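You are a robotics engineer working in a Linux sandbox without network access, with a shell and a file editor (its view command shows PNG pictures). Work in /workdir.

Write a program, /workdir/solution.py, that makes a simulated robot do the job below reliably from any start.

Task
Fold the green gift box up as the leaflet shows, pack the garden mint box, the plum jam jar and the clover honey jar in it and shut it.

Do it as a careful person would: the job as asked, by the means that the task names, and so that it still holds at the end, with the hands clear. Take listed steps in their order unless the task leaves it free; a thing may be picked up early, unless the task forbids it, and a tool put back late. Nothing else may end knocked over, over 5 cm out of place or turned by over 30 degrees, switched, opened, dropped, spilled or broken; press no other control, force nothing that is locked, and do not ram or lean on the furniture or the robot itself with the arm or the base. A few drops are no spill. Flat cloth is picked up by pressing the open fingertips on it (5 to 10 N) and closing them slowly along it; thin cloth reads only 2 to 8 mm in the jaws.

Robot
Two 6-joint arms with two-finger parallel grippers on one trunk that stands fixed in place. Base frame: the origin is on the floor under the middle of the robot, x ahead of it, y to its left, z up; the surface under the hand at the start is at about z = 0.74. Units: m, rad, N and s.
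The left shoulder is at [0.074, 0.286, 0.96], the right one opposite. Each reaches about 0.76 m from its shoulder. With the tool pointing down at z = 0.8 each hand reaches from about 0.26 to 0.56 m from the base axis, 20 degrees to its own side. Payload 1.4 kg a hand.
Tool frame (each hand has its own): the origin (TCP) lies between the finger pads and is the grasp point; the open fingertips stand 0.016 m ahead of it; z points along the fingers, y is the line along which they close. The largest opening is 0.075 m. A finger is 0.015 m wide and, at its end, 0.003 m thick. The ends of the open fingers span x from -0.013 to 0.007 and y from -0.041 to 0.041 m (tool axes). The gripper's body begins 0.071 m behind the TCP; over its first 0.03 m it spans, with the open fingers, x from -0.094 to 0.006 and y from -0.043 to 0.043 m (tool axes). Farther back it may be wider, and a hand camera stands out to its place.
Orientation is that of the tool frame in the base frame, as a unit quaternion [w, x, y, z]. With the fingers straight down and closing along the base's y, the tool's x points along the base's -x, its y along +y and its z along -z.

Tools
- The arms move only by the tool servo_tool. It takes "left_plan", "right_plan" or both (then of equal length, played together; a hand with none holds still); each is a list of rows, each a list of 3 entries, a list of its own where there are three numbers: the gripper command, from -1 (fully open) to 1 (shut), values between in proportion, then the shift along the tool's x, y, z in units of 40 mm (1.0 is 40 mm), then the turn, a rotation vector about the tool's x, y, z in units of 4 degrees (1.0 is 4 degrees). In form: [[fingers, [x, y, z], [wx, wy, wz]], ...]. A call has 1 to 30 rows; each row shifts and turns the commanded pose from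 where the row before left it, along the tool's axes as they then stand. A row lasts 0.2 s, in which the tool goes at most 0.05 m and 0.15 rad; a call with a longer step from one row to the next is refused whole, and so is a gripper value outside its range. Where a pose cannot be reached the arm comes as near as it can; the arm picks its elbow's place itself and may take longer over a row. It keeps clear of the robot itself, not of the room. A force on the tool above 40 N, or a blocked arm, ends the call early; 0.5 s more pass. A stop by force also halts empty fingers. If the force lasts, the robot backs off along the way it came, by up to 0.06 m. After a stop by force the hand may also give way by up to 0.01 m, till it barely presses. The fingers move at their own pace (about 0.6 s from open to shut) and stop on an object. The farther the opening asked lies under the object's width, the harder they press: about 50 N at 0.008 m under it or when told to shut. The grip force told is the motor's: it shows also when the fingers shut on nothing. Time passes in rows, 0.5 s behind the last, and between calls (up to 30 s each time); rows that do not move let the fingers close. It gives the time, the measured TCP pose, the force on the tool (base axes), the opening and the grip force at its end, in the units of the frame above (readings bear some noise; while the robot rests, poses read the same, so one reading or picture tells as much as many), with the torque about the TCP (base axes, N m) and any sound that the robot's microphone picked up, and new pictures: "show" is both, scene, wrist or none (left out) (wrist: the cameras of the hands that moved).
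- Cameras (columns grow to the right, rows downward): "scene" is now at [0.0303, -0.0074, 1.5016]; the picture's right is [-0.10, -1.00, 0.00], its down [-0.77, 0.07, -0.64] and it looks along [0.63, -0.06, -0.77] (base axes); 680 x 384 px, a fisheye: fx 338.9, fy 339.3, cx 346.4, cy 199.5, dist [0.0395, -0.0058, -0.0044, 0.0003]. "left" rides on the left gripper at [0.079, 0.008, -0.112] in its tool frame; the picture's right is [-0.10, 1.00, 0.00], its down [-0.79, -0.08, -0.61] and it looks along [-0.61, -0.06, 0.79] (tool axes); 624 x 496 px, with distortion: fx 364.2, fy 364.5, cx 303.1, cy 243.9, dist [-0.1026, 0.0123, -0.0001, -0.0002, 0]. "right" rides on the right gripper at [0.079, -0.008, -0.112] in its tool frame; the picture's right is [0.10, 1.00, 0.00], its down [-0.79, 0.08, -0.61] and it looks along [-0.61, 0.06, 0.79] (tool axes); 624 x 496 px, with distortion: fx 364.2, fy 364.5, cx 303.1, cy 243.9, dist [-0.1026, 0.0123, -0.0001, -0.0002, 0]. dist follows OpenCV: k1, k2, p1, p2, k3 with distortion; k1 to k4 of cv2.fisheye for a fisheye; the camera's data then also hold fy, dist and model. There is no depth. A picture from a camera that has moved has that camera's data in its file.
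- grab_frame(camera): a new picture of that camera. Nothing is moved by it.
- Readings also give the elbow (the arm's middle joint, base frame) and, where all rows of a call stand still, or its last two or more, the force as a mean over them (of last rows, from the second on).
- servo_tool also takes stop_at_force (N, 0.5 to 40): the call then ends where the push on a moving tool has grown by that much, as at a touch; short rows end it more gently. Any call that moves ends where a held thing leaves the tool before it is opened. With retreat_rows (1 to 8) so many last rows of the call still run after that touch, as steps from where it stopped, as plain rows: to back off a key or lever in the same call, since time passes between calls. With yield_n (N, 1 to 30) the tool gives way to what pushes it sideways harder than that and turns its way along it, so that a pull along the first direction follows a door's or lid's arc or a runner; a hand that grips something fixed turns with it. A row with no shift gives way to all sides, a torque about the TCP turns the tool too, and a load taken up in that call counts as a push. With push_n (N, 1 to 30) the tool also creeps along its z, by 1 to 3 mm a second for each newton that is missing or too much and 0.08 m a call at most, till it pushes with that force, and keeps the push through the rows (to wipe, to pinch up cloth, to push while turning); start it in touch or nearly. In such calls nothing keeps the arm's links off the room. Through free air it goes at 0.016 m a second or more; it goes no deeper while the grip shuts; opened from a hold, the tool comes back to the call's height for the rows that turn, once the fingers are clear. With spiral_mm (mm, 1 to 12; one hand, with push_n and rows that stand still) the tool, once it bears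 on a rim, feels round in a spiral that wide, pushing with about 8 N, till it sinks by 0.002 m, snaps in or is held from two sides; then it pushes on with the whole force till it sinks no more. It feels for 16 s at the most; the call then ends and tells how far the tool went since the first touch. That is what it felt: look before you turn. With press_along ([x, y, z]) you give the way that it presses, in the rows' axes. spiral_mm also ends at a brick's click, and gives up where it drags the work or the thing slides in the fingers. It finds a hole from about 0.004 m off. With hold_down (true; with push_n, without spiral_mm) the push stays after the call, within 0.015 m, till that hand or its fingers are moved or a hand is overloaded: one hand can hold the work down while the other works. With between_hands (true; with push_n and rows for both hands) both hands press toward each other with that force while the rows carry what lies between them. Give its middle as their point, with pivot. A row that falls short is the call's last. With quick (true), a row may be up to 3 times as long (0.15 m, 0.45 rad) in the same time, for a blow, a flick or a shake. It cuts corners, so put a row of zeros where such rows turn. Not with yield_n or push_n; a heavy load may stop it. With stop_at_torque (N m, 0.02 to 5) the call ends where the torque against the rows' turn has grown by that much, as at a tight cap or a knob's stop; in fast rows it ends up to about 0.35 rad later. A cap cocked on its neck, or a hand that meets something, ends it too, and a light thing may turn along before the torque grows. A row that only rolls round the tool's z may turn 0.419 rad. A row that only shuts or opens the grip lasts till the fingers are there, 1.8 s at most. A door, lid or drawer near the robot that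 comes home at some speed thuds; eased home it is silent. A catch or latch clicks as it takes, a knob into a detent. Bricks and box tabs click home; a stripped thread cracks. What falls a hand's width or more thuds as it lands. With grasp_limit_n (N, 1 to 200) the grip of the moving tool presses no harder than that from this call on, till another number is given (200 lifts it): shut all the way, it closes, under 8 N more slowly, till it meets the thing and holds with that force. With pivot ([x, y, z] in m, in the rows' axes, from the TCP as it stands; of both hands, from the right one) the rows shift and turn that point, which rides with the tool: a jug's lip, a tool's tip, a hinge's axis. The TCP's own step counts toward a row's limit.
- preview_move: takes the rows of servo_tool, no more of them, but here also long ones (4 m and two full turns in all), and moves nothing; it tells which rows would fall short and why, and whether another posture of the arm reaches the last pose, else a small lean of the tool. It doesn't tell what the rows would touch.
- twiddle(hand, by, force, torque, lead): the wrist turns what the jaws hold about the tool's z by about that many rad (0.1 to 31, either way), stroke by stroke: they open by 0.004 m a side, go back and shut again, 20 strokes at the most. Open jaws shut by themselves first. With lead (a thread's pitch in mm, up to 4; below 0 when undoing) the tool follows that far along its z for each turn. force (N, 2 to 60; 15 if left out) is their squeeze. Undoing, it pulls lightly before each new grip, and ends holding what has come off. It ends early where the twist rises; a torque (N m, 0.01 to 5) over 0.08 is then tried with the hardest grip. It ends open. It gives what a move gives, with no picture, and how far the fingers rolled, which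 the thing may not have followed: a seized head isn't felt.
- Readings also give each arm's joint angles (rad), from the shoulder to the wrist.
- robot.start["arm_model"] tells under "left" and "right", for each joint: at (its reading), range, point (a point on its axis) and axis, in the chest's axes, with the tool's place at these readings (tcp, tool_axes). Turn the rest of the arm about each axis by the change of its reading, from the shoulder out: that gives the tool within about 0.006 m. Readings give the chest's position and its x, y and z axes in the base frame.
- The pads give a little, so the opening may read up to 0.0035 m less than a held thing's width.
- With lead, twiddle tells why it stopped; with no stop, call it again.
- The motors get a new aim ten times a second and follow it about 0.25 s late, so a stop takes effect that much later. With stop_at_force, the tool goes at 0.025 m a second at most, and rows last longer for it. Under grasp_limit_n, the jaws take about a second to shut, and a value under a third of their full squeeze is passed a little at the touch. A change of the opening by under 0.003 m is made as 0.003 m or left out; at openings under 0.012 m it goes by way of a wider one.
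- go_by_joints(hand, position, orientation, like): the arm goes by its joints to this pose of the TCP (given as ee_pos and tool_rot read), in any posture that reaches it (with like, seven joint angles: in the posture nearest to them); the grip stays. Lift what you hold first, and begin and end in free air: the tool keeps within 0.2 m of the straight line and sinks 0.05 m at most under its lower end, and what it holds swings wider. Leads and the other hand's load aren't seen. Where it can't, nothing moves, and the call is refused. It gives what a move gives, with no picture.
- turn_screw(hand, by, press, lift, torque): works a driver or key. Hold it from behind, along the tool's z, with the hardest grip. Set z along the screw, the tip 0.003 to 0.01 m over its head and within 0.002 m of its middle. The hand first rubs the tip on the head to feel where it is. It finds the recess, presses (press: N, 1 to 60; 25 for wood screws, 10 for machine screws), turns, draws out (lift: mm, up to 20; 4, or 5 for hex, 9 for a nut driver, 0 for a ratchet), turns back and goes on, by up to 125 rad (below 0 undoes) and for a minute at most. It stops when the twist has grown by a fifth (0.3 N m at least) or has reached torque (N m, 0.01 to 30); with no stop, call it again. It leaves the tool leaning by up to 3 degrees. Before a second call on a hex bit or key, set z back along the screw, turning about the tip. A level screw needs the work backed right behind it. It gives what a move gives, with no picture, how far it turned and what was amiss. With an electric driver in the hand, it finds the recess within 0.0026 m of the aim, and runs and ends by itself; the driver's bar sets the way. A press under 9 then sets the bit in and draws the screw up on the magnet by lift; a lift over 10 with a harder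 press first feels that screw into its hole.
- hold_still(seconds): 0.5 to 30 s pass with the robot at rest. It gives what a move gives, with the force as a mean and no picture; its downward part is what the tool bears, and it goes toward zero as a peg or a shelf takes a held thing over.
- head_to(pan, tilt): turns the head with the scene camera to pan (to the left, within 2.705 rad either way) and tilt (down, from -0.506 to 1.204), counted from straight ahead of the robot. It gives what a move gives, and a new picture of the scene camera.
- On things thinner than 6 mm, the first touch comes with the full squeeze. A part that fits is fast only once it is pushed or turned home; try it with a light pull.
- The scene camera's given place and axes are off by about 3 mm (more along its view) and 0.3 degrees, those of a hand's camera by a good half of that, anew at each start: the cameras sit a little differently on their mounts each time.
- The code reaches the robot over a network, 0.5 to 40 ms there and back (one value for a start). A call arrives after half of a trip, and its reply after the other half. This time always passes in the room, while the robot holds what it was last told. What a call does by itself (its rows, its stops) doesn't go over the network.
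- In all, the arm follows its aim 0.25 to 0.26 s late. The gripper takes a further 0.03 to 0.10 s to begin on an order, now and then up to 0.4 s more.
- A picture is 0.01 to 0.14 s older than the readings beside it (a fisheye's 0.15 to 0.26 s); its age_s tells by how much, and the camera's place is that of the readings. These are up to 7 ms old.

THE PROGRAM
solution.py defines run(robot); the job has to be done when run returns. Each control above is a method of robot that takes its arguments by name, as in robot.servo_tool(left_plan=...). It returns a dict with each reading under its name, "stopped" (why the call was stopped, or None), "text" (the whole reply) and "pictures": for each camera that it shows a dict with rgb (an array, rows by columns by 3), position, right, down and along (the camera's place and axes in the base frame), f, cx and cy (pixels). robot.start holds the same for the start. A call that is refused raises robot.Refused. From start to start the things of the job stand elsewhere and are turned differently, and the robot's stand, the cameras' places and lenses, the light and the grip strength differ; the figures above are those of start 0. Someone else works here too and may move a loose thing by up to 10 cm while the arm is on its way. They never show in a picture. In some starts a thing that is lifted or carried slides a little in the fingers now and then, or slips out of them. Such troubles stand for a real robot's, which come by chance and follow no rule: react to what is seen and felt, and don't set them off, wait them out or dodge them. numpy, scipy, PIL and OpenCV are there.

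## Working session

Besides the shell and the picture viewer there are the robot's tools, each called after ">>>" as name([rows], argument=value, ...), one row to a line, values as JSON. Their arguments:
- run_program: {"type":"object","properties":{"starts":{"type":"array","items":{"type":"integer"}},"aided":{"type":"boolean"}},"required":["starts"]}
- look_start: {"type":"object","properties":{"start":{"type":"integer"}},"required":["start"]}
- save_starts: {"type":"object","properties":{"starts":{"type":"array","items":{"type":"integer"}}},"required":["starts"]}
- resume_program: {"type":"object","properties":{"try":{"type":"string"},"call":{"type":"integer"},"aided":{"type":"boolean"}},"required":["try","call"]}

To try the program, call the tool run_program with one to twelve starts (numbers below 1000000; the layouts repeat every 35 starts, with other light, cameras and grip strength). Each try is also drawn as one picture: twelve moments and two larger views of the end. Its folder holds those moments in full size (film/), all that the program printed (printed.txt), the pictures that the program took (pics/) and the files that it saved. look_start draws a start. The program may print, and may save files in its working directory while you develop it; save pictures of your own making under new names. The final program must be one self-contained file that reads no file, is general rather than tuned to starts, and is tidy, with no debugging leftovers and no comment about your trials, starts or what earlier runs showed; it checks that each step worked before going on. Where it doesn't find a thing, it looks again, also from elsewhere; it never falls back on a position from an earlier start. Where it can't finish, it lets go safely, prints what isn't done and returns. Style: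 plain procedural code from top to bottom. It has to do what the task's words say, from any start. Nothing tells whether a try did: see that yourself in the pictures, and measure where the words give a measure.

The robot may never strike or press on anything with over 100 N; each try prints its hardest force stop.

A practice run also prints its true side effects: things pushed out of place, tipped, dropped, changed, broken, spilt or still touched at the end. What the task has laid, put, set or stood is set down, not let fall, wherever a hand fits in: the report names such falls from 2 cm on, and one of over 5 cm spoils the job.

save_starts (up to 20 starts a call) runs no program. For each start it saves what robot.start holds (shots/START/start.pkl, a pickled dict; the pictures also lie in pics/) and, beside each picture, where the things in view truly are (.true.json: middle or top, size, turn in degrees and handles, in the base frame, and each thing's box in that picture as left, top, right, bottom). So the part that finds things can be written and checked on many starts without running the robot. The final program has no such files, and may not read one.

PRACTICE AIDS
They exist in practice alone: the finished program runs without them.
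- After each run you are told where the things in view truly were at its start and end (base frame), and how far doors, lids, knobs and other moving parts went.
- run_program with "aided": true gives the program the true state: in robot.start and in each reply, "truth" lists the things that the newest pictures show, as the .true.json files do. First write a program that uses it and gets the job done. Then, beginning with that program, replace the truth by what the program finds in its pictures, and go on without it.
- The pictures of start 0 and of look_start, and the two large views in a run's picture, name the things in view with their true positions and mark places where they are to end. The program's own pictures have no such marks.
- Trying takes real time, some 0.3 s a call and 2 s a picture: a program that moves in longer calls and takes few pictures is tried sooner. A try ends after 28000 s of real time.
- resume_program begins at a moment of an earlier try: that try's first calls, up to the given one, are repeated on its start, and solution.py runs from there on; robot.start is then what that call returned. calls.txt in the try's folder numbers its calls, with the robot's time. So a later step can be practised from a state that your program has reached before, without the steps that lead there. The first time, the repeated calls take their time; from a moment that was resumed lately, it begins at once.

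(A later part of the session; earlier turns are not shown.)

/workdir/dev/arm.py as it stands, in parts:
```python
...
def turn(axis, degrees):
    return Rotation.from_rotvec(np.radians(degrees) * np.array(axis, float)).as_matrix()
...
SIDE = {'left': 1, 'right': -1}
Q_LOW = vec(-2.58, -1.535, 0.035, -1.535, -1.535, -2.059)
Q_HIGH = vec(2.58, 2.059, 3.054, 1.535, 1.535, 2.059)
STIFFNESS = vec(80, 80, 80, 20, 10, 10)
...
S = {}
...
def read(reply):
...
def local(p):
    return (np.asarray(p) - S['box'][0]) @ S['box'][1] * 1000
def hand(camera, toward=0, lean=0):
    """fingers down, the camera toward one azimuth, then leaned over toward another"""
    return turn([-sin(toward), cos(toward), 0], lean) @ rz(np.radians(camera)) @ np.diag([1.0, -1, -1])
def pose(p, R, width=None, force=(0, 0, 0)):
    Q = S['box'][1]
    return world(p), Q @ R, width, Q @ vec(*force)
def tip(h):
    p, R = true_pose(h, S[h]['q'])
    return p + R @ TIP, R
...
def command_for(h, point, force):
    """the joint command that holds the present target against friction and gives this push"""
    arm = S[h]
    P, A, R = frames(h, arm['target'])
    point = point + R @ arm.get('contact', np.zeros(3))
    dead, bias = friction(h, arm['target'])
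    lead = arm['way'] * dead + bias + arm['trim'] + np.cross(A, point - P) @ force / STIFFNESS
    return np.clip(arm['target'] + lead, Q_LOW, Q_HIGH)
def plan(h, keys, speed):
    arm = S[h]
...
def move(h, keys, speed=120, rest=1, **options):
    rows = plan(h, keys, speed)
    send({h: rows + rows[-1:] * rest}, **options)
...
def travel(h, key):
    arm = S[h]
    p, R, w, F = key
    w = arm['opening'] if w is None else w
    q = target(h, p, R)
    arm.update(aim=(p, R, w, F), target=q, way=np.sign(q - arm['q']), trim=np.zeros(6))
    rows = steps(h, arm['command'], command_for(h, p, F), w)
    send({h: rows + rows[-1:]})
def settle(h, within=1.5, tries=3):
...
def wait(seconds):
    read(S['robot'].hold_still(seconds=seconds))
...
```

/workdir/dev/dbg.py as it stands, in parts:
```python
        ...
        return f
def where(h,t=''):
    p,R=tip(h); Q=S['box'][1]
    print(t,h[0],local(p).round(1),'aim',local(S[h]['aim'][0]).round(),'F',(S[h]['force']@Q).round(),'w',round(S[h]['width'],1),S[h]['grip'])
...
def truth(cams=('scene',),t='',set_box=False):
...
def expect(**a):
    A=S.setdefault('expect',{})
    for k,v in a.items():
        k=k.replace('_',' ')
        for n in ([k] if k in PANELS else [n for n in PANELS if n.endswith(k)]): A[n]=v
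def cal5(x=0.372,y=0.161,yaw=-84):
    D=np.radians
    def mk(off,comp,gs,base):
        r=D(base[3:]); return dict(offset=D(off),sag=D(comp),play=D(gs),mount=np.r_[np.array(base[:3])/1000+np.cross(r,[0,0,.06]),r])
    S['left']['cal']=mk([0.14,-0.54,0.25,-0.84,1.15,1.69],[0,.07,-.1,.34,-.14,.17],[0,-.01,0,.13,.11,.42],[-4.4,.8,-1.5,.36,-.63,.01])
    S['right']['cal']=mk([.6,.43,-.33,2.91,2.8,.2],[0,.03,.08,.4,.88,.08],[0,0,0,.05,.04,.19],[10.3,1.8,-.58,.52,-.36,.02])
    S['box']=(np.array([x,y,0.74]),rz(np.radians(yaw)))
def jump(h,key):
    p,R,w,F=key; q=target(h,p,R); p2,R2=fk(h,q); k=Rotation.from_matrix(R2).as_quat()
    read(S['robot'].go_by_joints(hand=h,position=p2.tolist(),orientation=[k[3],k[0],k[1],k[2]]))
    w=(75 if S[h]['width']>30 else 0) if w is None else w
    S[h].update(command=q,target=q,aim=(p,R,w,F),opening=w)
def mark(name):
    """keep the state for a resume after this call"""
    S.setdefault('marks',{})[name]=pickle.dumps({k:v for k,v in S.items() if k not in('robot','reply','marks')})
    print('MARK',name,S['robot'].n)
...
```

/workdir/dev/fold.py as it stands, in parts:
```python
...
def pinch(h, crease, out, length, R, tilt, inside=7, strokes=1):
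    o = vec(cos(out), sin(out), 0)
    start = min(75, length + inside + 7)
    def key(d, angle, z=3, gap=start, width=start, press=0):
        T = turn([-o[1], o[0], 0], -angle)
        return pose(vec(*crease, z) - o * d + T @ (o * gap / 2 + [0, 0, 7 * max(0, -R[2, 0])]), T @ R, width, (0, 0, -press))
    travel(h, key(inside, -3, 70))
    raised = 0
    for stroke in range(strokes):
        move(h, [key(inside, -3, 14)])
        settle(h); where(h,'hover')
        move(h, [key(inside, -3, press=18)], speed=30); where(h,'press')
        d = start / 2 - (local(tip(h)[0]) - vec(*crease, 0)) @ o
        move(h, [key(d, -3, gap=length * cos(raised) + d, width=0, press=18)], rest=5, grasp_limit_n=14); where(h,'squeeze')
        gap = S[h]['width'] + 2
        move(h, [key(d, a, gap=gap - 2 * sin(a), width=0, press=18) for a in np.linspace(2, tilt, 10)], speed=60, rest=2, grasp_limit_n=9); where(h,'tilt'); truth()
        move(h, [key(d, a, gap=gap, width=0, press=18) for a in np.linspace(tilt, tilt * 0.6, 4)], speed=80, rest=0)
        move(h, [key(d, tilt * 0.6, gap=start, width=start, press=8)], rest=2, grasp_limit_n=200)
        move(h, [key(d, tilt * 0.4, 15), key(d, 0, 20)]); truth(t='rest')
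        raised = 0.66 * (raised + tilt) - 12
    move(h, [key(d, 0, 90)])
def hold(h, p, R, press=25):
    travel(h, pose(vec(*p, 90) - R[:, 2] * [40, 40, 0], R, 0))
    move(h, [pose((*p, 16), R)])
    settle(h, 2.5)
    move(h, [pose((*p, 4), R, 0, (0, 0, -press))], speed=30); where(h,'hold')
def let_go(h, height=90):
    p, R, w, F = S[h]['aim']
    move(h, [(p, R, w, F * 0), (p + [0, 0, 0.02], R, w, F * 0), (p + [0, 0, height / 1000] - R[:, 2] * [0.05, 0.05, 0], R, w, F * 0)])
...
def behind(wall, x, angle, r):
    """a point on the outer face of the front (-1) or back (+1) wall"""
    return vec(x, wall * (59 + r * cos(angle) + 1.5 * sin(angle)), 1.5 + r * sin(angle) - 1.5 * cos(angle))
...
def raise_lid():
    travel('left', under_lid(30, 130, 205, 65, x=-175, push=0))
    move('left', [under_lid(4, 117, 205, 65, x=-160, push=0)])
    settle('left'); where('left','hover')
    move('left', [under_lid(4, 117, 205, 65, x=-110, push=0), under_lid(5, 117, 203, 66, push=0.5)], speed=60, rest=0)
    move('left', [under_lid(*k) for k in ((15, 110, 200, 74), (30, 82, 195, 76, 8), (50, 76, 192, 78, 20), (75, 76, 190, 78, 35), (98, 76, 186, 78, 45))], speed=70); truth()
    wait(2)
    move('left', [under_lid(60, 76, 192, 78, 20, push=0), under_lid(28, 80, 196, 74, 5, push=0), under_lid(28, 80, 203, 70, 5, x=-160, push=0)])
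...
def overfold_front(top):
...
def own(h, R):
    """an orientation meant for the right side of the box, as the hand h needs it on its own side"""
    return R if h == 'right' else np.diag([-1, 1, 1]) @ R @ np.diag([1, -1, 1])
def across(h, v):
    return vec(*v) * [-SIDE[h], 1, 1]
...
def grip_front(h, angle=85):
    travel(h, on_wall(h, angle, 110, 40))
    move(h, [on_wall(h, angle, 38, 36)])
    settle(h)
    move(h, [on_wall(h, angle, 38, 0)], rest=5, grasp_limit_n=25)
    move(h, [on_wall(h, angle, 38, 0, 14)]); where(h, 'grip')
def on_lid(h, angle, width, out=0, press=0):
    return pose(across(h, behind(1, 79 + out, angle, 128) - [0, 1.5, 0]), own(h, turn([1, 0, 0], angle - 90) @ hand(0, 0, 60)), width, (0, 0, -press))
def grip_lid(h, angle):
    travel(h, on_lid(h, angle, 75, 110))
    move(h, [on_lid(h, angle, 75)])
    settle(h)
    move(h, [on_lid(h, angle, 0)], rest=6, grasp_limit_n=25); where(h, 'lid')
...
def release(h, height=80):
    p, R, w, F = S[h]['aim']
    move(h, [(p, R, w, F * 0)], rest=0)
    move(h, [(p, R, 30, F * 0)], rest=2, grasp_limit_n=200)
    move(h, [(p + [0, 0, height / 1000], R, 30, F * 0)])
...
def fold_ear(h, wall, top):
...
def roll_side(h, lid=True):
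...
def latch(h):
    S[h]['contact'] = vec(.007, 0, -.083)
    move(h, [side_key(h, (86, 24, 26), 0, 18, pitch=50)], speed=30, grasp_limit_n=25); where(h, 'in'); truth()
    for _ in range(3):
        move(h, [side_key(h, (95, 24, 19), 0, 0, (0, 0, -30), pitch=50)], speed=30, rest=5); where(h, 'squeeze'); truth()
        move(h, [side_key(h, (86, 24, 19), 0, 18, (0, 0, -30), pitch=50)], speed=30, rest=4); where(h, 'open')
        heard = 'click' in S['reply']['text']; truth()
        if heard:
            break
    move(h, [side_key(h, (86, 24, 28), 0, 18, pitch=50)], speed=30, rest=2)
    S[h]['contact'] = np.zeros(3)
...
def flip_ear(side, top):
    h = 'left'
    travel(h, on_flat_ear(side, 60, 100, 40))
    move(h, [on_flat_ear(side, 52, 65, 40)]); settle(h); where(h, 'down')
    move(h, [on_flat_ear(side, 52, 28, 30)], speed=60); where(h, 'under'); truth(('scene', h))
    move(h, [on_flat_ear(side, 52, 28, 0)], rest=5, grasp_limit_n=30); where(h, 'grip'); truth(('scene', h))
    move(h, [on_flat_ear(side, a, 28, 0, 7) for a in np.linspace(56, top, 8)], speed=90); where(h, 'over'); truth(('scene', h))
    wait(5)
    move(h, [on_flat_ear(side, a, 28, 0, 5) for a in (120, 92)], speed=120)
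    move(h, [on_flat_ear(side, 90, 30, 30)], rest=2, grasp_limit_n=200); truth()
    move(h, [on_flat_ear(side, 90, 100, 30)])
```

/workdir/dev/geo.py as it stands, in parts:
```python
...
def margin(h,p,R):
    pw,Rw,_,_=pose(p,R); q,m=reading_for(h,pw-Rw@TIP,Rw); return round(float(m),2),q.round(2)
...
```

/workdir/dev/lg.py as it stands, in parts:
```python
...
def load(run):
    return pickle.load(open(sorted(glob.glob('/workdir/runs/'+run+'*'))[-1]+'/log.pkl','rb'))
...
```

```bash
cd /workdir/dev && W=150 ./pr 057 | head -70
```

```text
== /workdir/runs/057_start5
hover l [-122.9 86.7 12.9] aim [-123. 86. 13.] F [-0. 0. 1.] w 67.0 0.0
press l [-126.3 82.8 2.2] aim [-123. 86. 2.] F [2. 0. 21.] w 66.8 0.2
squeeze l [-125.3 82.8 2.3] aim [-121. 86. 3.] F [-2. -0. 15.] w 56.6 10.7
tilt l [-109.4 82.3 25.8] aim [-107. 86. 28.] F [-3. 1. 16.] w 49.8 11.2
 T #9 ([0.371, 0.165, 0.742], -84.0, 0) lbe=60.6
 T rest #13 ([0.37, 0.16, 0.742], -84.0, 0) lbe=21.3
hover l [-123.6 85.3 14.7] aim [-123. 86. 13.] F [1. -0. -1.] w 66.8 0.0
press l [-124. 81.5 2.] aim [-123. 86. 2.] F [3. -1. 22.] w 66.4 0.1
squeeze l [-123.3 81.4 2.] aim [-117. 86. 3.] F [-3. -1. 18.] w 54.2 10.2
tilt l [-106.4 82. 24.2] aim [-104. 86. 27.] F [-3. 1. 17.] w 45.2 7.5
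 T #19 ([0.37, 0.164, 0.742], -83.0, 0) lbe=85.3
 T rest #23 ([0.369, 0.162, 0.742], -83.0, 0) lbe=42.4
 T rel #25 ([0.369, 0.162, 0.742], -83.0, 0) lbe=42.4
down l [-133.9 97.4 51.9] aim [-135. 97. 53.] F [-1. -0. -1.] w 40.2 0.0
under l [-111.4 96.3 23.6] aim [-112. 97. 24.] F [-0. 0. 1.] w 29.6 0.1
 T #31 ([0.369, 0.162, 0.742], -83.0, 0) lbe=42.4
grip l [-111.1 97.8 23.8] aim [-112. 97. 24.] F [0. -2. 1.] w 2.2 33.9
 T #34 ([0.37, 0.162, 0.742], -84.0, 0) lbe=51.3
over l [-68. 98.2 16.9] aim [-72. 97. 17.] F [-0. -1. 8.] w 2.2 34.0
 T #37 ([0.372, 0.16, 0.742], -83.0, 0) lbe=146.2
 T #41 ([0.372, 0.16, 0.742], -83.0, 0) lbe=85.6
 T #43 ([0.372, 0.16, 0.742], -83.0, 0) lbe=85.6
MARK a 43
hover l [121.3 83.4 12.] aim [123. 86. 13.] F [4. 3. -1.] w 66.2 0.0
press l [119.1 79.2 1.] aim [123. 86. 2.] F [-3. -1. 20.] w 66.0 0.1
squeeze l [117.7 81. 1.5] aim [118. 86. 3.] F [3. 2. 16.] w 60.8 12.3
tilt l [102.9 82.5 23.4] aim [101. 86. 30.] F [1. -2. 20.] w 50.0 9.9
 T #52 ([0.372, 0.161, 0.742], -82.0, 0) lbe=85.2 rbe=62
 T rest #56 ([0.372, 0.164, 0.742], -82.0, 0) lbe=85.1 rbe=21.8
hover l [122.1 85.8 14.4] aim [123. 86. 13.] F [-3. -4. -0.] w 66.6 0.1
press l [121.2 81.1 -0.] aim [123. 86. 2.] F [-3. -1. 20.] w 66.4 0.0
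squeeze l [115.6 83.1 2.] aim [116. 86. 3.] F [2. 1. 16.] w 49.0 11.3
tilt l [99.6 82.9 21.9] aim [100. 86. 25.] F [-2. -2. 21.] w 46.2 10.9
 T #62 ([0.373, 0.161, 0.742], -82.0, 0) lbe=85.1 rbe=85.6
 T rest #66 ([0.373, 0.163, 0.742], -81.0, 0) lbe=85 rbe=42.5
 T rel #68 ([0.373, 0.163, 0.742], -81.0, 0) lbe=85 rbe=42.5
down l [135.3 96.8 52.8] aim [135. 97. 53.] F [-4. -1. 0.] w 40.4 0.1
under l [110.6 98.3 23.1] aim [112. 97. 24.] F [4. 2. -2.] w 29.8 0.1
 T #74 ([0.373, 0.163, 0.742], -81.0, 0) lbe=85 rbe=42.5
grip l [112.1 95. 25.2] aim [112. 97. 24.] F [1. 1. -2.] w 2.2 32.4
 T #77 ([0.371, 0.163, 0.742], -81.0, 0) lbe=85 rbe=52
over l [69.2 93.5 12.3] aim [72. 97. 17.] F [-1. 0. 6.] w 2.2 32.7
 T #80 ([0.37, 0.163, 0.742], -81.0, 0) lbe=85 rbe=146.9
 T #84 ([0.376, 0.158, 0.742], -82.0, 0) lbe=85 rbe=85.9
 T #86 ([0.376, 0.158, 0.742], -81.0, 0) lbe=85 rbe=85.9
MARK b 86
```

```bash
cd /workdir/dev
python3 - <<'E'
s=open('fold.py').read()
s=s.replace("""where(h, 'in'); truth()
""","""where(h, 'in'); truth()
    if np.linalg.norm(tip(h)[0] - S[h]['aim'][0]) > 0.012:
        raise RuntimeError('side not down')
""")
open('fold.py','w').write(s)
E
cat > e30.py <<'E'
def main(robot):
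    pinch('left',(168.2,0),0,60.3,hand(-90,-90,0),55,5); truth(t='rel',set_box=True)
    pinch('left',(-35,-59),-90,62.6,hand(180),48,5); truth(t='rel',set_box=True)
    pinch('left',(-168.2,0),180,60.3,hand(-90),55,5); truth(t='rel',set_box=True)
    pinch('left',(-87.1,190),180,53.4,hand(-90,-90,15),50,5); truth(t='rel',set_box=True)
    mark('p')
    expect(front=21,inner=22,left_wing=16)
    hold("right",(82,16),hand(0,-20,39))
    overfold_front(145); truth(('scene','left'),set_box=True); expect(front=83)
    mark('f')
    grip_front('left')
    let_go('right'); truth(set_box=True)
    fold_ear('right',-1,142); truth(set_box=True); expect(right_front_ear=82)
    grip_front('right'); release('left'); truth(set_box=True)
    fold_ear('left',-1,142); truth(set_box=True); expect(left_front_ear=80)
    release('right'); truth(set_box=True)
    mark('g')
    hold('right',(15,10),hand(0,-20,33))
    raise_lid(); truth(set_box=True); expect(back=55)
    let_go('right')
    a=truth(set_box=True)
    mark('b')
    travel('right',pose((230,0,170),hand(0,0,40),75))
    grip_lid('right',a['B']); move('right',[on_lid('right',76,0,press=6)]); truth(set_box=True); expect(back=76)
    p,R,w,F=S['right']['aim']; move('right',[(p+[0.045,0,0],R,w,F)],speed=50); settle('right'); truth(set_box=True)
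    mark('h')
    roll_side('left'); expect(back=88)
    mark('q')
    latch('left')
    mark('l')
E
./mk e30.py 057 b
```

```text
Traceback (most recent call last):
  File "<string>", line 500, in run
  File "<string>", line 527, in main
KeyError: 'B'
sim time 153
pinch:273<main l.plate/right back ear 0, l.plate/left back ear 0
pinch:274<main l.plate/right back ear 0, l.plate/left back ear 0
pinch:275<main l.plate/right back ear 4, l.plate/left back ear 4
overfold_front:322<main hands 17
brace:318<overfold_front hands 17
overfold_front:324<main hands 15
travel:203<fold_ear l.cam/BODY 175
travel:204<fold_ear l.cam/BODY 182
UNREACHABLE left [199.  -0.  68.] [-0.71  1.36  0.24  1.59 -0.04 -0.9 ]
UNREACHABLE left [-102.  190.   27.] [-0.29  1.56  0.24  1.47 -0.86 -0.4 ]
UNREACHABLE left [-101.  190.   28.] [-0.3   1.57  0.24  1.5  -0.9  -0.43]
UNREACHABLE left [-101.  190.   29.] [-0.3   1.57  0.24  1.5  -0.9  -0.43]
  File "<string>", line 500, in run
  File "<string>", line 527, in main
KeyError: 'B'
resume 057_start5 96
```

```bash
cd /workdir/dev && python3 - <<'E'
s=open('e30.py').read()
s=s.replace("def main(robot):\n","""def main(robot):
    cal5()
    jump('right',pose((400,-60,200),hand(-60,-30,20),0)); jump('left',pose((-40,-70,120),hand(-90),75)); wait(.5)
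""").replace("hand(-90,-90,15),50,5)","hand(-90,-90,22),50,5)").replace("(168.2,0),0,60.3,hand(-90,-90,0)","(168.2,0),0,60.3,hand(-90,-90,6)").replace("a['B']","a.get('B',55)")
s=s.replace("""    mark('p')
    expect(front=21,inner=22,left_wing=16)
""","""    expect(front=21,inner=22,left_wing=16)
    for side in (-1,1):
        pinch('left',(side*94.9,86),90-90*side,54.5,hand(-90,-90,10),58,5,2); truth(t='rel',set_box=True)
        flip_ear(side,148); truth(set_box=True)
    expect(back_ear=86)
    mark('p')
""")
open('e30.py','w').write(s)
s=open('dbg.py').read()
s=s.replace("def where(h,t=''):\n","QUIET=('hover','press','down','under','rest')\ndef where(h,t=''):\n    if t in QUIET: return\n")
open('dbg.py','w').write(s)
E
sed -i "s/; truth(t='rest')//; s/where(h,'tilt'); truth()/where(h,'tilt')/; s/where(h, 'under'); truth(('scene', h))/where(h, 'under')/; s/where(h, 'grip'); truth(('scene', h))/where(h, 'grip')/; s/where(h, 'over'); truth(('scene', h))/where(h, 'over')/; s/rest=2, grasp_limit_n=200); truth()/rest=2, grasp_limit_n=200)/" fold.py
./mk e30.py
```

```text
sim time 293
flip_ear:432<main l.plate/table 8, l.plate/base 7
travel:203<hold hands 7
travel:204<hold hands 3
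hold:281<main hands 3
hold:283<main hands 3
travel:203<overfold_front hands 8
overfold_front:322<main hands 17
brace:318<overfold_front hands 17
overfold_front:324<main hands 15
latch:416<main l.plate/left front ear 9
latch:417<main l.plate/left front ear 9
UNREACHABLE right [189. 132. 105.] [ 0.27  1.46  0.24  1.69 -1.18 -1.22]
UNREACHABLE right [167. 132. 105.] [ 0.31  1.45  0.24  1.62 -1.19 -1.14]
UNREACHABLE right [145. 132. 105.] [ 0.35  1.45  0.24  1.54 -1.19 -1.05]
UNREACHABLE right [123. 132. 105.] [ 0.39  1.45  0.24  1.46 -1.2  -0.96]
UNREACHABLE right [101. 132. 105.] [ 0.42  1.45  0.24  1.38 -1.2  -0.87]
UNREACHABLE right [ 79. 132. 105.] [ 0.46  1.45  0.24  1.3  -1.2  -0.79]
UNREACHABLE right [ 79. 132. 105.] [ 0.46  1.45  0.24  1.3  -1.2  -0.79]
UNREACHABLE right [ 79. 122. 110.] [ 0.47  1.43  0.24  1.22 -1.16 -0.77]
UNREACHABLE right [ 79. 111. 115.] [ 0.48  1.4   0.24  1.15 -1.13 -0.76]
```

```bash
cd /workdir/dev && cat > g8.py <<'E'
from geo import *
for box in ((.372,.161,-84),(.38,.24,-84),(.41,.17,-86),(.41,.24,-86),(.38,.2,-100)):
  cal5(*box); print(box)
  for r in (110,128):
    for B in (50,70,90):
        print(' ',r,B,[[margin('right',behind(1,x,B,r),turn([1,0,0],B-90)@hand(0,0,lean))[0] for lean in (50,60,75,90)] for x in (79,160)])
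E
python3 g8.py
```

```text
(0.372, 0.161, -84)
  110 50 [[-2.58, -1.58, 0.17, 0.23], [-2.25, -1.54, -0.09, 0.08]]
  110 70 [[-0.17, 0.44, 0.28, 0.26], [0.19, 0.41, 0.19, 0.09]]
  110 90 [[0.76, 0.61, 0.4, 0.22], [0.69, 0.51, 0.27, 0.12]]
  128 50 [[-2.94, -1.92, 0.06, 0.22], [-2.6, -1.88, -0.4, 0.07]]
  128 70 [[-0.4, 0.36, 0.28, 0.25], [-0.04, 0.41, 0.18, 0.09]]
  128 90 [[0.76, 0.61, 0.4, 0.27], [0.69, 0.51, 0.27, 0.12]]
(0.38, 0.24, -84)
  110 50 [[-3.59, -2.33, -0.37, 0.35], [-3.02, -2.02, -0.06, 0.21]]
  110 70 [[-1.19, -0.3, 0.37, 0.38], [-0.53, 0.21, 0.27, 0.24]]
  110 90 [[0.82, 0.68, 0.52, 0.38], [0.75, 0.59, 0.39, 0.27]]
  128 50 [[-3.96, -2.68, -0.63, 0.34], [-3.39, -2.37, -0.35, 0.21]]
  128 70 [[-1.41, -0.5, 0.37, 0.38], [-0.76, 0.0, 0.26, 0.24]]
  128 90 [[0.82, 0.68, 0.52, 0.42], [0.75, 0.59, 0.39, 0.28]]
(0.41, 0.17, -86)
  110 50 [[-3.35, -2.27, -0.25, 0.25], [-2.96, -2.18, -0.53, 0.1]]
  110 70 [[-0.84, -0.06, 0.29, 0.27], [-0.41, 0.18, 0.2, 0.12]]
  110 90 [[0.76, 0.61, 0.42, 0.31], [0.69, 0.53, 0.29, 0.14]]
  128 50 [[-3.73, -2.63, -0.54, 0.24], [-3.33, -2.53, -0.85, 0.1]]
  128 70 [[-1.07, -0.26, 0.29, 0.27], [-0.64, -0.03, 0.2, 0.12]]
  128 90 [[0.76, 0.61, 0.42, 0.31], [0.69, 0.53, 0.29, 0.15]]
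(0.41, 0.24, -86)
  110 50 [[-4.03, -2.73, -0.73, 0.21], [-3.43, -2.38, -0.36, 0.22]]
  110 70 [[-1.58, -0.67, 0.38, 0.39], [-0.88, -0.12, 0.27, 0.25]]
  110 90 [[0.58, 0.69, 0.52, 0.44], [0.75, 0.6, 0.39, 0.29]]
  128 50 [[-4.41, -3.09, -1.0, 0.03], [-3.8, -2.74, -0.65, 0.22]]
  128 70 [[-1.81, -0.87, 0.37, 0.39], [-1.11, -0.32, 0.27, 0.25]]
  128 90 [[0.49, 0.69, 0.52, 0.44], [0.75, 0.6, 0.39, 0.29]]
(0.38, 0.2, -100)
  110 50 [[-0.32, 0.4, 0.42, 0.25], [0.41, 0.34, 0.29, 0.11]]
  110 70 [[0.7, 0.63, 0.58, 0.18], [0.64, 0.54, 0.44, 0.03]]
  110 90 [[0.99, 0.89, 0.68, 0.08], [0.91, 0.78, 0.62, -0.09]]
  128 50 [[-0.61, 0.39, 0.41, 0.31], [0.11, 0.34, 0.28, 0.17]]
  128 70 [[0.7, 0.62, 0.57, 0.23], [0.64, 0.54, 0.44, 0.09]]
  128 90 [[0.99, 0.89, 0.74, 0.13], [0.91, 0.78, 0.62, -0.03]]
```

```bash
cd /workdir/dev && python3 - <<'E'
s=open('fold.py').read()
s=s.replace("""def on_lid(h, angle, width, out=0, press=0):
    return pose(across(h, behind(1, 79 + out, angle, 128) - [0, 1.5, 0]), own(h, turn([1, 0, 0], angle - 90) @ hand(0, 0, 60)), width, (0, 0, -press))
def grip_lid(h, angle):
    travel(h, on_lid(h, angle, 75, 110))
    move(h, [on_lid(h, angle, 75)])
""","""def on_lid(h, angle, width, out=0, press=0, up=0):
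    return pose(across(h, behind(1, 78 + out, angle, 128 + up) - [0, 1.5, 0]), own(h, turn([1, 0, 0], angle - 90) @ hand(0, 0, 82)), width, (0, 0, -press))
def grip_lid(h, angle):
    travel(h, on_lid(h, angle + 8, 75, 85, up=50))
    move(h, [on_lid(h, angle, 75, 60, up=20), on_lid(h, angle, 75)])
""")
open('fold.py','w').write(s)
s=open('e30.py').read()
s=s.replace("""    hold("right",(82,16)""","""    travel('left',pose((-170,-40,130),hand(200,200,30),75))
    hold("right",(82,16)""").replace("a.get('B',55)","a.get('B',50)")
open('e30.py','w').write(s)
E
./mk e30.py
```

```text
sim time 292
flip_ear:432<main l.plate/table 8, l.plate/base 7
overfold_front:322<main hands 17
brace:318<overfold_front hands 17
overfold_front:324<main hands 15
overfold_front:325<main hands 19
latch:416<main l.plate/left front ear 9
latch:417<main l.plate/left front ear 9
```

>>> resume_program(try="011_start5", call=10, aided=true)

```text
start 5: the program ran to its end; ended at 102 s after 55 calls; force stops 1, the hardest at 40 N; side effects: none; picture: runs/058_start5/film.png
truly, at the start (base frame, m): green gift box middle [0.359, 0.138, 0.741], turned -82.0 degrees; garden mint box middle [0.359, -0.195, 0.758], turned 62.0 degrees; green gift box inside top [0.363, 0.138, 0.743], turned -82.0 degrees; plum jam jar middle [0.505, -0.274, 0.764], turned 62.0 degrees; clover honey jar middle [0.432, -0.234, 0.764], turned 62.0 degrees; green gift box front wall middle [0.27, 0.125, 0.741], turned to 0.0 degrees (shut 90.0, open 0.0); green gift box right front ear middle [0.288, 0.005, 0.741], turned to -0.0 degrees (shut 90.0, open 0.0); green gift box right outer wall middle [0.378, 0.009, 0.741], turned to -0.0 degrees (shut 90.0, open 0.0); green gift box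 right wall top middle [0.383, -0.026, 0.741], turned to 0.0 degrees (shut 90.0, open 0.0); green gift box back wall middle [0.449, 0.151, 0.741], turned to -0.0 degrees (shut 90.0, open 0.0); preserves tray middle [0.43, -0.233, 0.745], turned 62.0 degrees; green gift box right back ear middle [0.465, 0.03, 0.741], turned to 0.0 degrees (shut 90.0, open 0.0); green gift box right inner wall middle [0.388, -0.06, 0.741], turned to 0.0 degrees (shut 90.0, open 0.0); green gift box left front ear middle [0.253, 0.245, 0.741], turned to -0.0 degrees (shut 90.0, open 0.0); green gift box left outer wall middle [0.34, 0.266, 0.741], turned to -0.0 degrees (shut 90.0, open 0.0); green gift box left back ear middle [0.43, 0.27, 0.741], turned to 0.0 degrees (shut 90.0, open 0.0)
truly, at the end (base frame, m): green gift box middle [0.372, 0.163, 0.742], turned -83.0 degrees; garden mint box middle [0.359, -0.195, 0.758], turned 62.0 degrees; green gift box inside top [0.376, 0.163, 0.743], turned -83.0 degrees; plum jam jar middle [0.505, -0.274, 0.764], turned 62.0 degrees; clover honey jar middle [0.432, -0.234, 0.764], turned 62.0 degrees; green gift box left back ear middle [0.446, 0.294, 0.742], turned to 0.1 degrees (shut 90.0, open 0.0); green gift box left outer wall middle [0.357, 0.292, 0.742], turned to 0.0 degrees (shut 90.0, open 0.0); green gift box left wall top middle [0.353, 0.327, 0.742], turned to -0.2 degrees (shut 90.0, open 0.0); green gift box left lid wing middle [0.538, 0.293, 0.749], turned to 18.9 degrees (shut 90.0, open 0.0); green gift box left inner wall middle [0.349, 0.357, 0.755], turned to 26.4 degrees (shut 90.0, open 0.0); green gift box back wall middle [0.462, 0.174, 0.742], turned to -0.0 degrees (shut 90.0, open 0.0); green gift box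 lid middle [0.551, 0.185, 0.741], turned to 0.0 degrees (shut 90.0, open 0.0); green gift box left front ear middle [0.272, 0.273, 0.753], turned to 0.0 degrees (shut 90.0, open 0.0); green gift box front wall middle [0.285, 0.152, 0.754], turned to 22.7 degrees (shut 90.0, open 0.0); green gift box tuck flap middle [0.635, 0.195, 0.742], turned to 0.1 degrees (shut 90.0, open 0.0); preserves tray middle [0.43, -0.233, 0.745], turned 62.0 degrees
truly, parts that move: green gift box front wall turns from 90 (shut) to 0 (open) degrees: 0 at the start, 0 to 51 on the way, 22.7 at the end; green gift box right front ear turns from 90 (shut) to 0 (open) degrees: -0 at the start, -0 to -0 on the way, 0 at the end; green gift box right outer wall turns from 90 (shut) to 0 (open) degrees: -0 at the start, -0.4 to 0.1 on the way, 0.1 at the end; green gift box right wall top turns from 90 (shut) to 0 (open) degrees: 0 at the start, -3.8 to 0.2 on the way, -0.7 at the end; green gift box back wall turns from 90 (shut) to 0 (open) degrees: -0 at the start, -0 to -0 on the way, -0 at the end; green gift box right back ear turns from 90 (shut) to 0 (open) degrees: 0 at the start, 0 to 0 on the way, 0 at the end; green gift box right inner wall turns from 90 (shut) to 0 (open) degrees: 0 at the start, 0 to 59.1 on the way, 21.4 at the end; green gift box left front ear turns from 90 (shut) to 0 (open) degrees: -0 at the start, -0 to -0 on the way, 0 at the end
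Traceback (most recent call last):
  File "solution.py", line 502, in run
    try: main(robot)
         ~~~~^^^^^^^
  File "solution.py", line 515, in main
    pinch('left',(side*94.9,86),90-90*side,54.5,hand(-90,-90,10),58,5,2); truth(t='rel',set_box=True)
    ~~~~~^^^^^^^^^^^^^^^^^^^^^^^^^^^^^^^^^^^^^^^^^^^^^^^^^^^^^^^^^^^^^^^
  File "solution.py", line 269, in pinch
    move(h, [key(inside, -3, press=18)], speed=30); where(h,'press')
    ~~~~^^^^^^^^^^^^^^^^^^^^^^^^^^^^^^^^^^^^^^^^^^
  File "solution.py", line 192, in move
    send({h: rows + rows[-1:] * rest}, **options)
    ~~~~^^^^^^^^^^^^^^^^^^^^^^^^^^^^^^^^^^^^^^^^^
  File "solution.py", line 139, in send
    raise RuntimeError(str(reply['stopped']) + ' '.join(l for l in reply['text'].split('\n') if 'reach' in l))
RuntimeError: stopped in row 4 (left hand): the force on the tool passed its limit at 40 N (the readings are from after the stop); the commanded pose is now the measured one
```

```bash
cd /workdir/dev && W=150 ./pr 058 | grep -v File | head -16; cat lg.py; cat > lg2.py <<'E'
import sys,pickle,glob
from geo import *
run=sorted(glob.glob('/workdir/runs/'+sys.argv[1]+'*'))[-1]; a,b=int(sys.argv[2]),int(sys.argv[3])
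if len(sys.argv)>4: cal5(*map(float,sys.argv[4:7]))
for n,name,kw,r in pickle.load(open(run+'/log.pkl','rb')):
    if a<=n<=b and 'left_joint angles' in r:
        read(r); hs=[h for h in SIDE if h+'_plan' in kw]
        for h in hs:
            rows=kw[h+'_plan']; print(n,h[0],len(rows),'sum',(np.sum([x[1] for x in rows],0)*40).round(),local(tip(h)[0]).round(1),(S[h]['force']@S['box'][1]).round(),round(S[h]['width'],1),r['stopped'] and r['stopped'][:50])
E
python3 lg2.py 058 50 56 .372 .163 -83
```

```text
== /workdir/runs/058_start5
squeeze l [196.7 -2.3 1.1] aim [195. -0. 2.] F [4. 3. 15.] w 63.2 11.8
tilt l [180.2 -1. 24.5] aim [180. -0. 29.] F [0. -1. 19.] w 55.6 10.5
 T rel #16 ([0.373, 0.164, 0.742], -84.0, 0) riw=21.2
squeeze l [-36.7 -93.2 1.] aim [-35. -90. 1.] F [-1. -2. 16.] w 62.2 10.1
tilt l [-36.2 -79.5 26.1] aim [-35. -79. 26.] F [1. -2. 14.] w 59.0 10.1
 T rel #26 ([0.371, 0.163, 0.742], -84.0, 0) F=22.8
squeeze l [-198.8 -2.8 2.3] aim [-196. -0. 1.] F [-3. 1. 15.] w 63.8 11.5
tilt l [-182.5 -4.9 28.3] aim [-182. -0. 29.] F [-3. 1. 15.] w 54.4 13.3
 T rel #39 ([0.372, 0.161, 0.742], -83.0, 0) F=22.7 liw=26.5 riw=21.4
squeeze l [-114.1 183.7 2.8] aim [-112. 190. 4.] F [-1. -2. 18.] w 55.8 8.9
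tilt l [-103.1 184.2 23.] aim [-100. 190. 26.] F [-2. -3. 20.] w 49.6 8.3
 T rel #50 ([0.372, 0.163, 0.742], -83.0, 0) liw=26.4 llw=18.9
Traceback (most recent call last):
import pickle,glob,cv2,numpy as np
def load(run):
    return pickle.load(open(sorted(glob.glob('/workdir/runs/'+run+'*'))[-1]+'/log.pkl','rb'))
def rgb(p):
    p=dict(p); p['rgb']=cv2.imdecode(p['rgb'],1)[:,:,::-1].copy()
    for k in('position','right','down','along','dist'): p[k]=np.array(p[k],float)
    return p
51 l 4 sum [117.  19.  -2.] [-125.4   82.4   69.9] [ 1.  3. -1.] 65.4 None
52 l 4 sum [10. -3. 74.] [-122.9   85.2   11.5] [-0.  0.  1.] 65.4 None
53 l 2 sum [-13.   3. -18.] [-123.4   87.5   11.6] [ 1.  3. -1.] 65.4 None
54 l 2 sum [ 9.  2. -4.] [-124.    84.8   13.3] [-0.  2. -1.] 65.4 None
55 l 5 sum [39.  8. 60.] [-124.9   82.1    3.9] [0. 1. 6.] 65.2 stopped in row 4 (left hand): the force on the too
```

```bash
cd /workdir/dev && python3 - <<'E'
s=open('arm.py').read()
s=s.replace("""    lead = arm['way'] * dead + bias + arm['trim'] + np.cross(A, point - P) @ force / STIFFNESS
    return np.clip(arm['target'] + lead, Q_LOW, Q_HIGH)
""","""    lead, levers, size = arm['way'] * dead + bias + arm['trim'], np.cross(A, point - P), np.linalg.norm(force)
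    if size > 10:
        felt = np.linalg.lstsq(np.hstack([levers, A]), lead * STIFFNESS, rcond=0.01)[0][:3] @ force / size
        force = force * min(1, (max(size, 26) - felt) / size)
    return np.clip(arm['target'] + lead + levers @ force / STIFFNESS, Q_LOW, Q_HIGH)
""")
open('arm.py','w').write(s)
s=open('e30.py').read()
a=s.index("    cal5()"); b=s.index("    expect(front=21")
s=s[:a]+"    cal5(); jump('right',pose((400,-60,200),hand(-60,-30,20),0)); jump('left',pose((-120,90,90),hand(-90,-90,10),75)); truth(set_box=True)\n"+s[b:]
open('e31.py','w').write(s)
E
./mk e31.py; grep -n "grab_frame" ../runs/058_start5/calls.txt | tail -1
```

```text
sim time 219
flip_ear:435<main l.plate/table 8, l.plate/base 7
overfold_front:325<main hands 17
brace:321<overfold_front hands 17
overfold_front:327<main hands 15
overfold_front:328<main hands 19
latch:419<main l.plate/left front ear 9
latch:420<main l.plate/left front ear 9
60:60 96.0 s grab_frame
```

>>> resume_program(try="058_start5", call=60, aided=true)

```text
start 5: the program ran to its end; ended at 373 s after 179 calls; force stops 0; side effects: gift box lid is still touched; gift box right dust is still touched; gift box left inner is still touched; picture: runs/059_start5/film.png
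truly, at the start (base frame, m): green gift box middle [0.359, 0.138, 0.741], turned -82.0 degrees; garden mint box middle [0.359, -0.195, 0.758], turned 62.0 degrees; green gift box inside top [0.363, 0.138, 0.743], turned -82.0 degrees; plum jam jar middle [0.505, -0.274, 0.764], turned 62.0 degrees; clover honey jar middle [0.432, -0.234, 0.764], turned 62.0 degrees; green gift box front wall middle [0.27, 0.125, 0.741], turned to 0.0 degrees (shut 90.0, open 0.0); green gift box right front ear middle [0.288, 0.005, 0.741], turned to -0.0 degrees (shut 90.0, open 0.0); green gift box right outer wall middle [0.378, 0.009, 0.741], turned to -0.0 degrees (shut 90.0, open 0.0); green gift box right wall top middle [0.383, -0.026, 0.741], turned to 0.0 degrees (shut 90.0, open 0.0); green gift box back wall middle [0.449, 0.151, 0.741], turned to -0.0 degrees (shut 90.0, open 0.0); preserves tray middle [0.43, -0.233, 0.745], turned 62.0 degrees; green gift box right back ear middle [0.465, 0.03, 0.741], turned to 0.0 degrees (shut 90.0, open 0.0); green gift box right inner wall middle [0.388, -0.06, 0.741], turned to 0.0 degrees (shut 90.0, open 0.0); green gift box left front ear middle [0.253, 0.245, 0.741], turned to -0.0 degrees (shut 90.0, open 0.0); green gift box left outer wall middle [0.34, 0.266, 0.741], turned to -0.0 degrees (shut 90.0, open 0.0); green gift box left back ear middle [0.43, 0.27, 0.741], turned to 0.0 degrees (shut 90.0, open 0.0)
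truly, at the end (base frame, m): green gift box middle [0.372, 0.11, 0.741], turned -79.0 degrees; garden mint box middle [0.359, -0.195, 0.758], turned 62.0 degrees; green gift box inside top [0.376, 0.11, 0.743], turned -79.0 degrees; green gift box right lid wing middle [0.494, 0.021, 0.854], turned to -7.8 degrees (shut 90.0, open 0.0); green gift box left wall top middle [0.354, 0.204, 0.808], turned to 11.3 degrees (shut 90.0, open 0.0); green gift box left inner wall middle [0.36, 0.174, 0.818], turned to 64.6 degrees (shut 90.0, open 0.0); green gift box left back ear middle [0.401, 0.211, 0.78], turned to 92.7 degrees (shut 90.0, open 0.0); green gift box left outer wall middle [0.353, 0.206, 0.773], turned to 91.0 degrees (shut 90.0, open 0.0); green gift box left lid wing middle [0.442, 0.234, 0.857], turned to 21.1 degrees (shut 90.0, open 0.0); green gift box left front ear middle [0.317, 0.193, 0.775], turned to 94.8 degrees (shut 90.0, open 0.0); green gift box right back ear middle [0.437, 0.024, 0.78], turned to 86.8 degrees (shut 90.0, open 0.0); green gift box lid middle [0.47, 0.128, 0.854], turned to 9.8 degrees (shut 90.0, open 0.0); green gift box back wall middle [0.443, 0.123, 0.77], turned to 65.3 degrees (shut 90.0, open 0.0); green gift box tuck flap middle [0.492, 0.133, 0.937], turned to -0.8 degrees (shut 90.0, open 0.0); green gift box front wall middle [0.309, 0.097, 0.772], turned to 80.7 degrees (shut 90.0, open 0.0); green gift box right outer wall middle [0.397, -0.018, 0.742], turned to 0.6 degrees (shut 90.0, open 0.0)
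truly, parts that move: green gift box front wall turns from 90 (shut) to 0 (open) degrees: 0 at the start, 0 to 140.5 on the way, 80.7 at the end; green gift box right front ear turns from 90 (shut) to 0 (open) degrees: -0 at the start, -12 to 151.6 on the way, 81.7 at the end; green gift box right outer wall turns from 90 (shut) to 0 (open) degrees: -0 at the start, -0.4 to 8.3 on the way, 0.6 at the end; green gift box right wall top turns from 90 (shut) to 0 (open) degrees: 0 at the start, -3.8 to 0.2 on the way, -0.7 at the end; green gift box back wall turns from 90 (shut) to 0 (open) degrees: -0 at the start, -0 to 90.9 on the way, 65.3 at the end; green gift box right back ear turns from 90 (shut) to 0 (open) degrees: 0 at the start, 0 to 149 on the way, 86.8 at the end; green gift box right inner wall turns from 90 (shut) to 0 (open) degrees: 0 at the start, 0 to 59.1 on the way, 21.8 at the end; green gift box left front ear turns from 90 (shut) to 0 (open) degrees: -0 at the start, -12 to 152.7 on the way, 94.8 at the end
Traceback (most recent call last):
  File "solution.py", line 505, in run
    try: main(robot)
         ~~~~^^^^^^^
  File "solution.py", line 537, in main
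    roll_side('left'); expect(back=88)
    ~~~~~~~~~^^^^^^^^
  File "solution.py", line 407, in roll_side
    move(other, [on_lid(other, 92, 0, press=4)], speed=60); settle(other); where(other); truth()
    ~~~~^^^^^^^^^^^^^^^^^^^^^^^^^^^^^^^^^^^^^^^^^^^^^^^^^^
  File "solution.py", line 195, in move
    send({h: rows + rows[-1:] * rest}, **options)
    ~~~~^^^^^^^^^^^^^^^^^^^^^^^^^^^^^^^^^^^^^^^^^
  File "solution.py", line 139, in send
    raise RuntimeError(str(reply['stopped']) + ' '.join(l for l in reply['text'].split('\n') if 'reach' in l))
RuntimeError: stopped in row 9 (right hand): the arm was blocked; the commanded pose is now the measured one
```

```bash
cd /workdir/dev && W=190 ./pr 059 | grep -v File | sed -n '12,70p' | grep -v '^squeeze\|^tilt'; ls ../runs/059_start5/pics | tail -14 | tr '\n' ' '; CROP=180,60,300 python3 sh.py 059 scene,left 4 0.5 215 999
```

```text
 T rel #57 ([0.373, 0.123, 0.742], -82.0, 0) F=22.6 lbe=90.9 rbe=44.4 riw=21.7
UNREACHABLE left [145. 97. 88.] [-0.84 1.4 0.24 1.43 -0.86 -0.77]
UNREACHABLE left [140. 97. 70.] [-0.85 1.45 0.24 1.45 -0.9 -0.78]
UNREACHABLE left [135. 97. 53.] [-0.85 1.49 0.24 1.47 -0.94 -0.78]
UNREACHABLE left [129. 97. 45.] [-0.85 1.51 0.24 1.45 -0.94 -0.78]
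UNREACHABLE left [124. 97. 38.] [-0.84 1.52 0.24 1.43 -0.94 -0.77]
grip l [109.6 99.1 26.] aim [112. 97. 24.] F [-1. -1. 0.] w 2.2 30.1
over l [66.2 95.7 11.9] aim [71. 97. 16.] F [-1. 0. 7.] w 2.4 30.2
 T #70 ([0.378, 0.117, 0.742], -83.0, 0) F=22.6 lbe=90.9 rbe=87.1 riw=21.7
MARK p 70
hold r [87.8 9.9 -0.7] aim [82. 16. 4.] F [5. -5. 27.] w 0.0 39.7
80 l [16. -43.4 62.2] aim [19. -39. 67.] F [2. -3. -4.] w 60.4 2.3
 l [17.2 1.6 47.1] aim [19. 2. 48.] F [-4. -4. 2.] w 45.6 0.8
 T #92 ([0.383, 0.12, 0.741], -85.0, 0) F=140.4 lbe=90.9 rbe=87 rfe=-12 riw=21.7
 T #97 ([0.383, 0.12, 0.741], -85.0, 0) F=83.2 lbe=90.9 liw=26.2 rbe=87 riw=21.7
MARK f 97
grip l [-60.2 -60.9 39.1] aim [-58. -62. 39.] F [-0. -1. 12.] w 2.8 27.8
 T #103 ([0.383, 0.12, 0.742], -85.0, 0) F=85.2 lbe=90.8 liw=26.2 rbe=87 riw=21.7
 r [66.4 -32. 27.2] aim [65. -31. 28.] F [1. -2. 1.] w 0.0 40.0
 T #110 ([0.385, 0.121, 0.742], -84.0, 0) F=84.7 lbe=90.8 liw=26.2 rbe=86.9 rfe=143.5 riw=21.8
 T #113 ([0.385, 0.121, 0.742], -84.0, 0) F=84.6 lbe=90.8 liw=26.2 rbe=86.9 rfe=82 riw=21.8
grip r [60.1 -65. 33.6] aim [58. -62. 39.] F [-0. 1. 12.] w 2.6 28.3
 T #122 ([0.385, 0.121, 0.742], -84.0, 0) F=84.7 lbe=90.8 liw=26.2 rbe=86.9 rfe=82 riw=21.8
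 l [-65.5 -31.1 28.1] aim [-65. -31. 28.] F [-1. 2. -1.] w 0.0 42.1
 T #128 ([0.386, 0.121, 0.742], -85.0, 0) F=84.7 lbe=90.8 lfe=143.4 liw=26.2 llw=18.9 rbe=86.9 rfe=82 riw=21.8
 T #131 ([0.386, 0.121, 0.742], -85.0, 0) F=84.6 lbe=90.8 lfe=81.1 liw=26.2 llw=18.9 rbe=86.9 rfe=82 riw=21.8
 T #135 ([0.386, 0.121, 0.742], -85.0, 0) F=83.6 lbe=90.8 lfe=81.1 liw=26.2 rbe=86.9 rfe=82 riw=21.8
MARK g 135
hold r [20.6 4.7 -0.9] aim [15. 10. 4.] F [4. -4. 28.] w 0.0 41.4
 T #148 ([0.387, 0.121, 0.741], -85.0, 0) B=90.3 F=83.6 lbe=90.8 lfe=81.1 lid=1.1 llw=24.3 rbe=86.9 rfe=82
 T #151 ([0.387, 0.121, 0.741], -85.0, 0) B=41.3 F=83.6 lbe=90.8 lfe=81.1 liw=26.2 llw=21.1 rbe=86.9 rfe=82
 T #153 ([0.387, 0.121, 0.742], -85.0, 0) B=41.3 F=83.6 lbe=90.8 liw=26.2 llw=21.1 rbe=86.9 rfe=82
MARK b 153
UNREACHABLE right [163. 175. 135.] [0.17 1.49 0.24 1.35 -1.51 -0.85]
UNREACHABLE right [150. 172. 117.] [0.19 1.53 0.24 1.18 -1.52 -0.65]
UNREACHABLE right [138. 170. 98.] [0.21 1.57 0.24 0.98 -1.52 -0.43]
lid r [78.5 158.4 108.5] aim [78. 155. 85.] F [-2. -3. -1.] w 38.2 0.0
 T #162 ([0.342, 0.113, 0.755], -81.0, 8) B=52 lbe=90.8 lid=11.8 liw=26.1 llw=21.1 rbe=86.8 rfe=81.7 riw=21.8 rlw=-3.6 row=8.3
 T #167 ([0.379, 0.124, 0.749], -85.0, 5) B=53.6 lbe=90.8 lid=9.7 liw=26.1 llw=21.1 rbe=86.8 rfe=81.7 rlw=-3.9 row=4.7
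MARK h 167
ride l [-172.1 22.2 67.5] aim [-180. 26. 66.] F [-3. 3. -1.] w 0.0 41.2
 T #172 ([0.38, 0.123, 0.749], -85.0, 4) B=53.9 lbe=90.8 lfe=80.8 lid=9.7 liw=46.1 llw=21.1 low=15.4 lwt=8.5 rbe=86.8 rlw=-3.7 row=4.5
roll l [-148. 17.7 76.4] aim [-154. 25. 81.] F [-3. 0. -0.] w 72.0 0.0
 T #175 ([0.381, 0.121, 0.749], -84.0, 4) B=54.1 lbe=90.8 lfe=84.5 lid=9.7 liw=32.6 llw=21.1 low=67.5 lwt=4.3 rbe=86.8 rlw=-2.5 row=4.4
roll l [-77.8 27.2 72.6] aim [-81. 25. 70.] F [-1. -2. 4.] w 60.0 0.2
 T #178 ([0.386, 0.119, 0.742], -87.0, 0) B=54.3 F=80.8 lbe=94.7 lfe=104.7 lid=9.4 liw=62.5 llw=21.1 low=92.4 lwt=12.1 rbe=86.8 rlw=-6.7
Traceback (most recent call last):
259_scene.json 259_scene.png 263_scene.json 263_scene.png 264_left.json 264_left.png 266_scene.json 266_scene.png 267_left.json 267_left.png 269_scene.json 269_scene.png 270_left.json 270_left.png 
```

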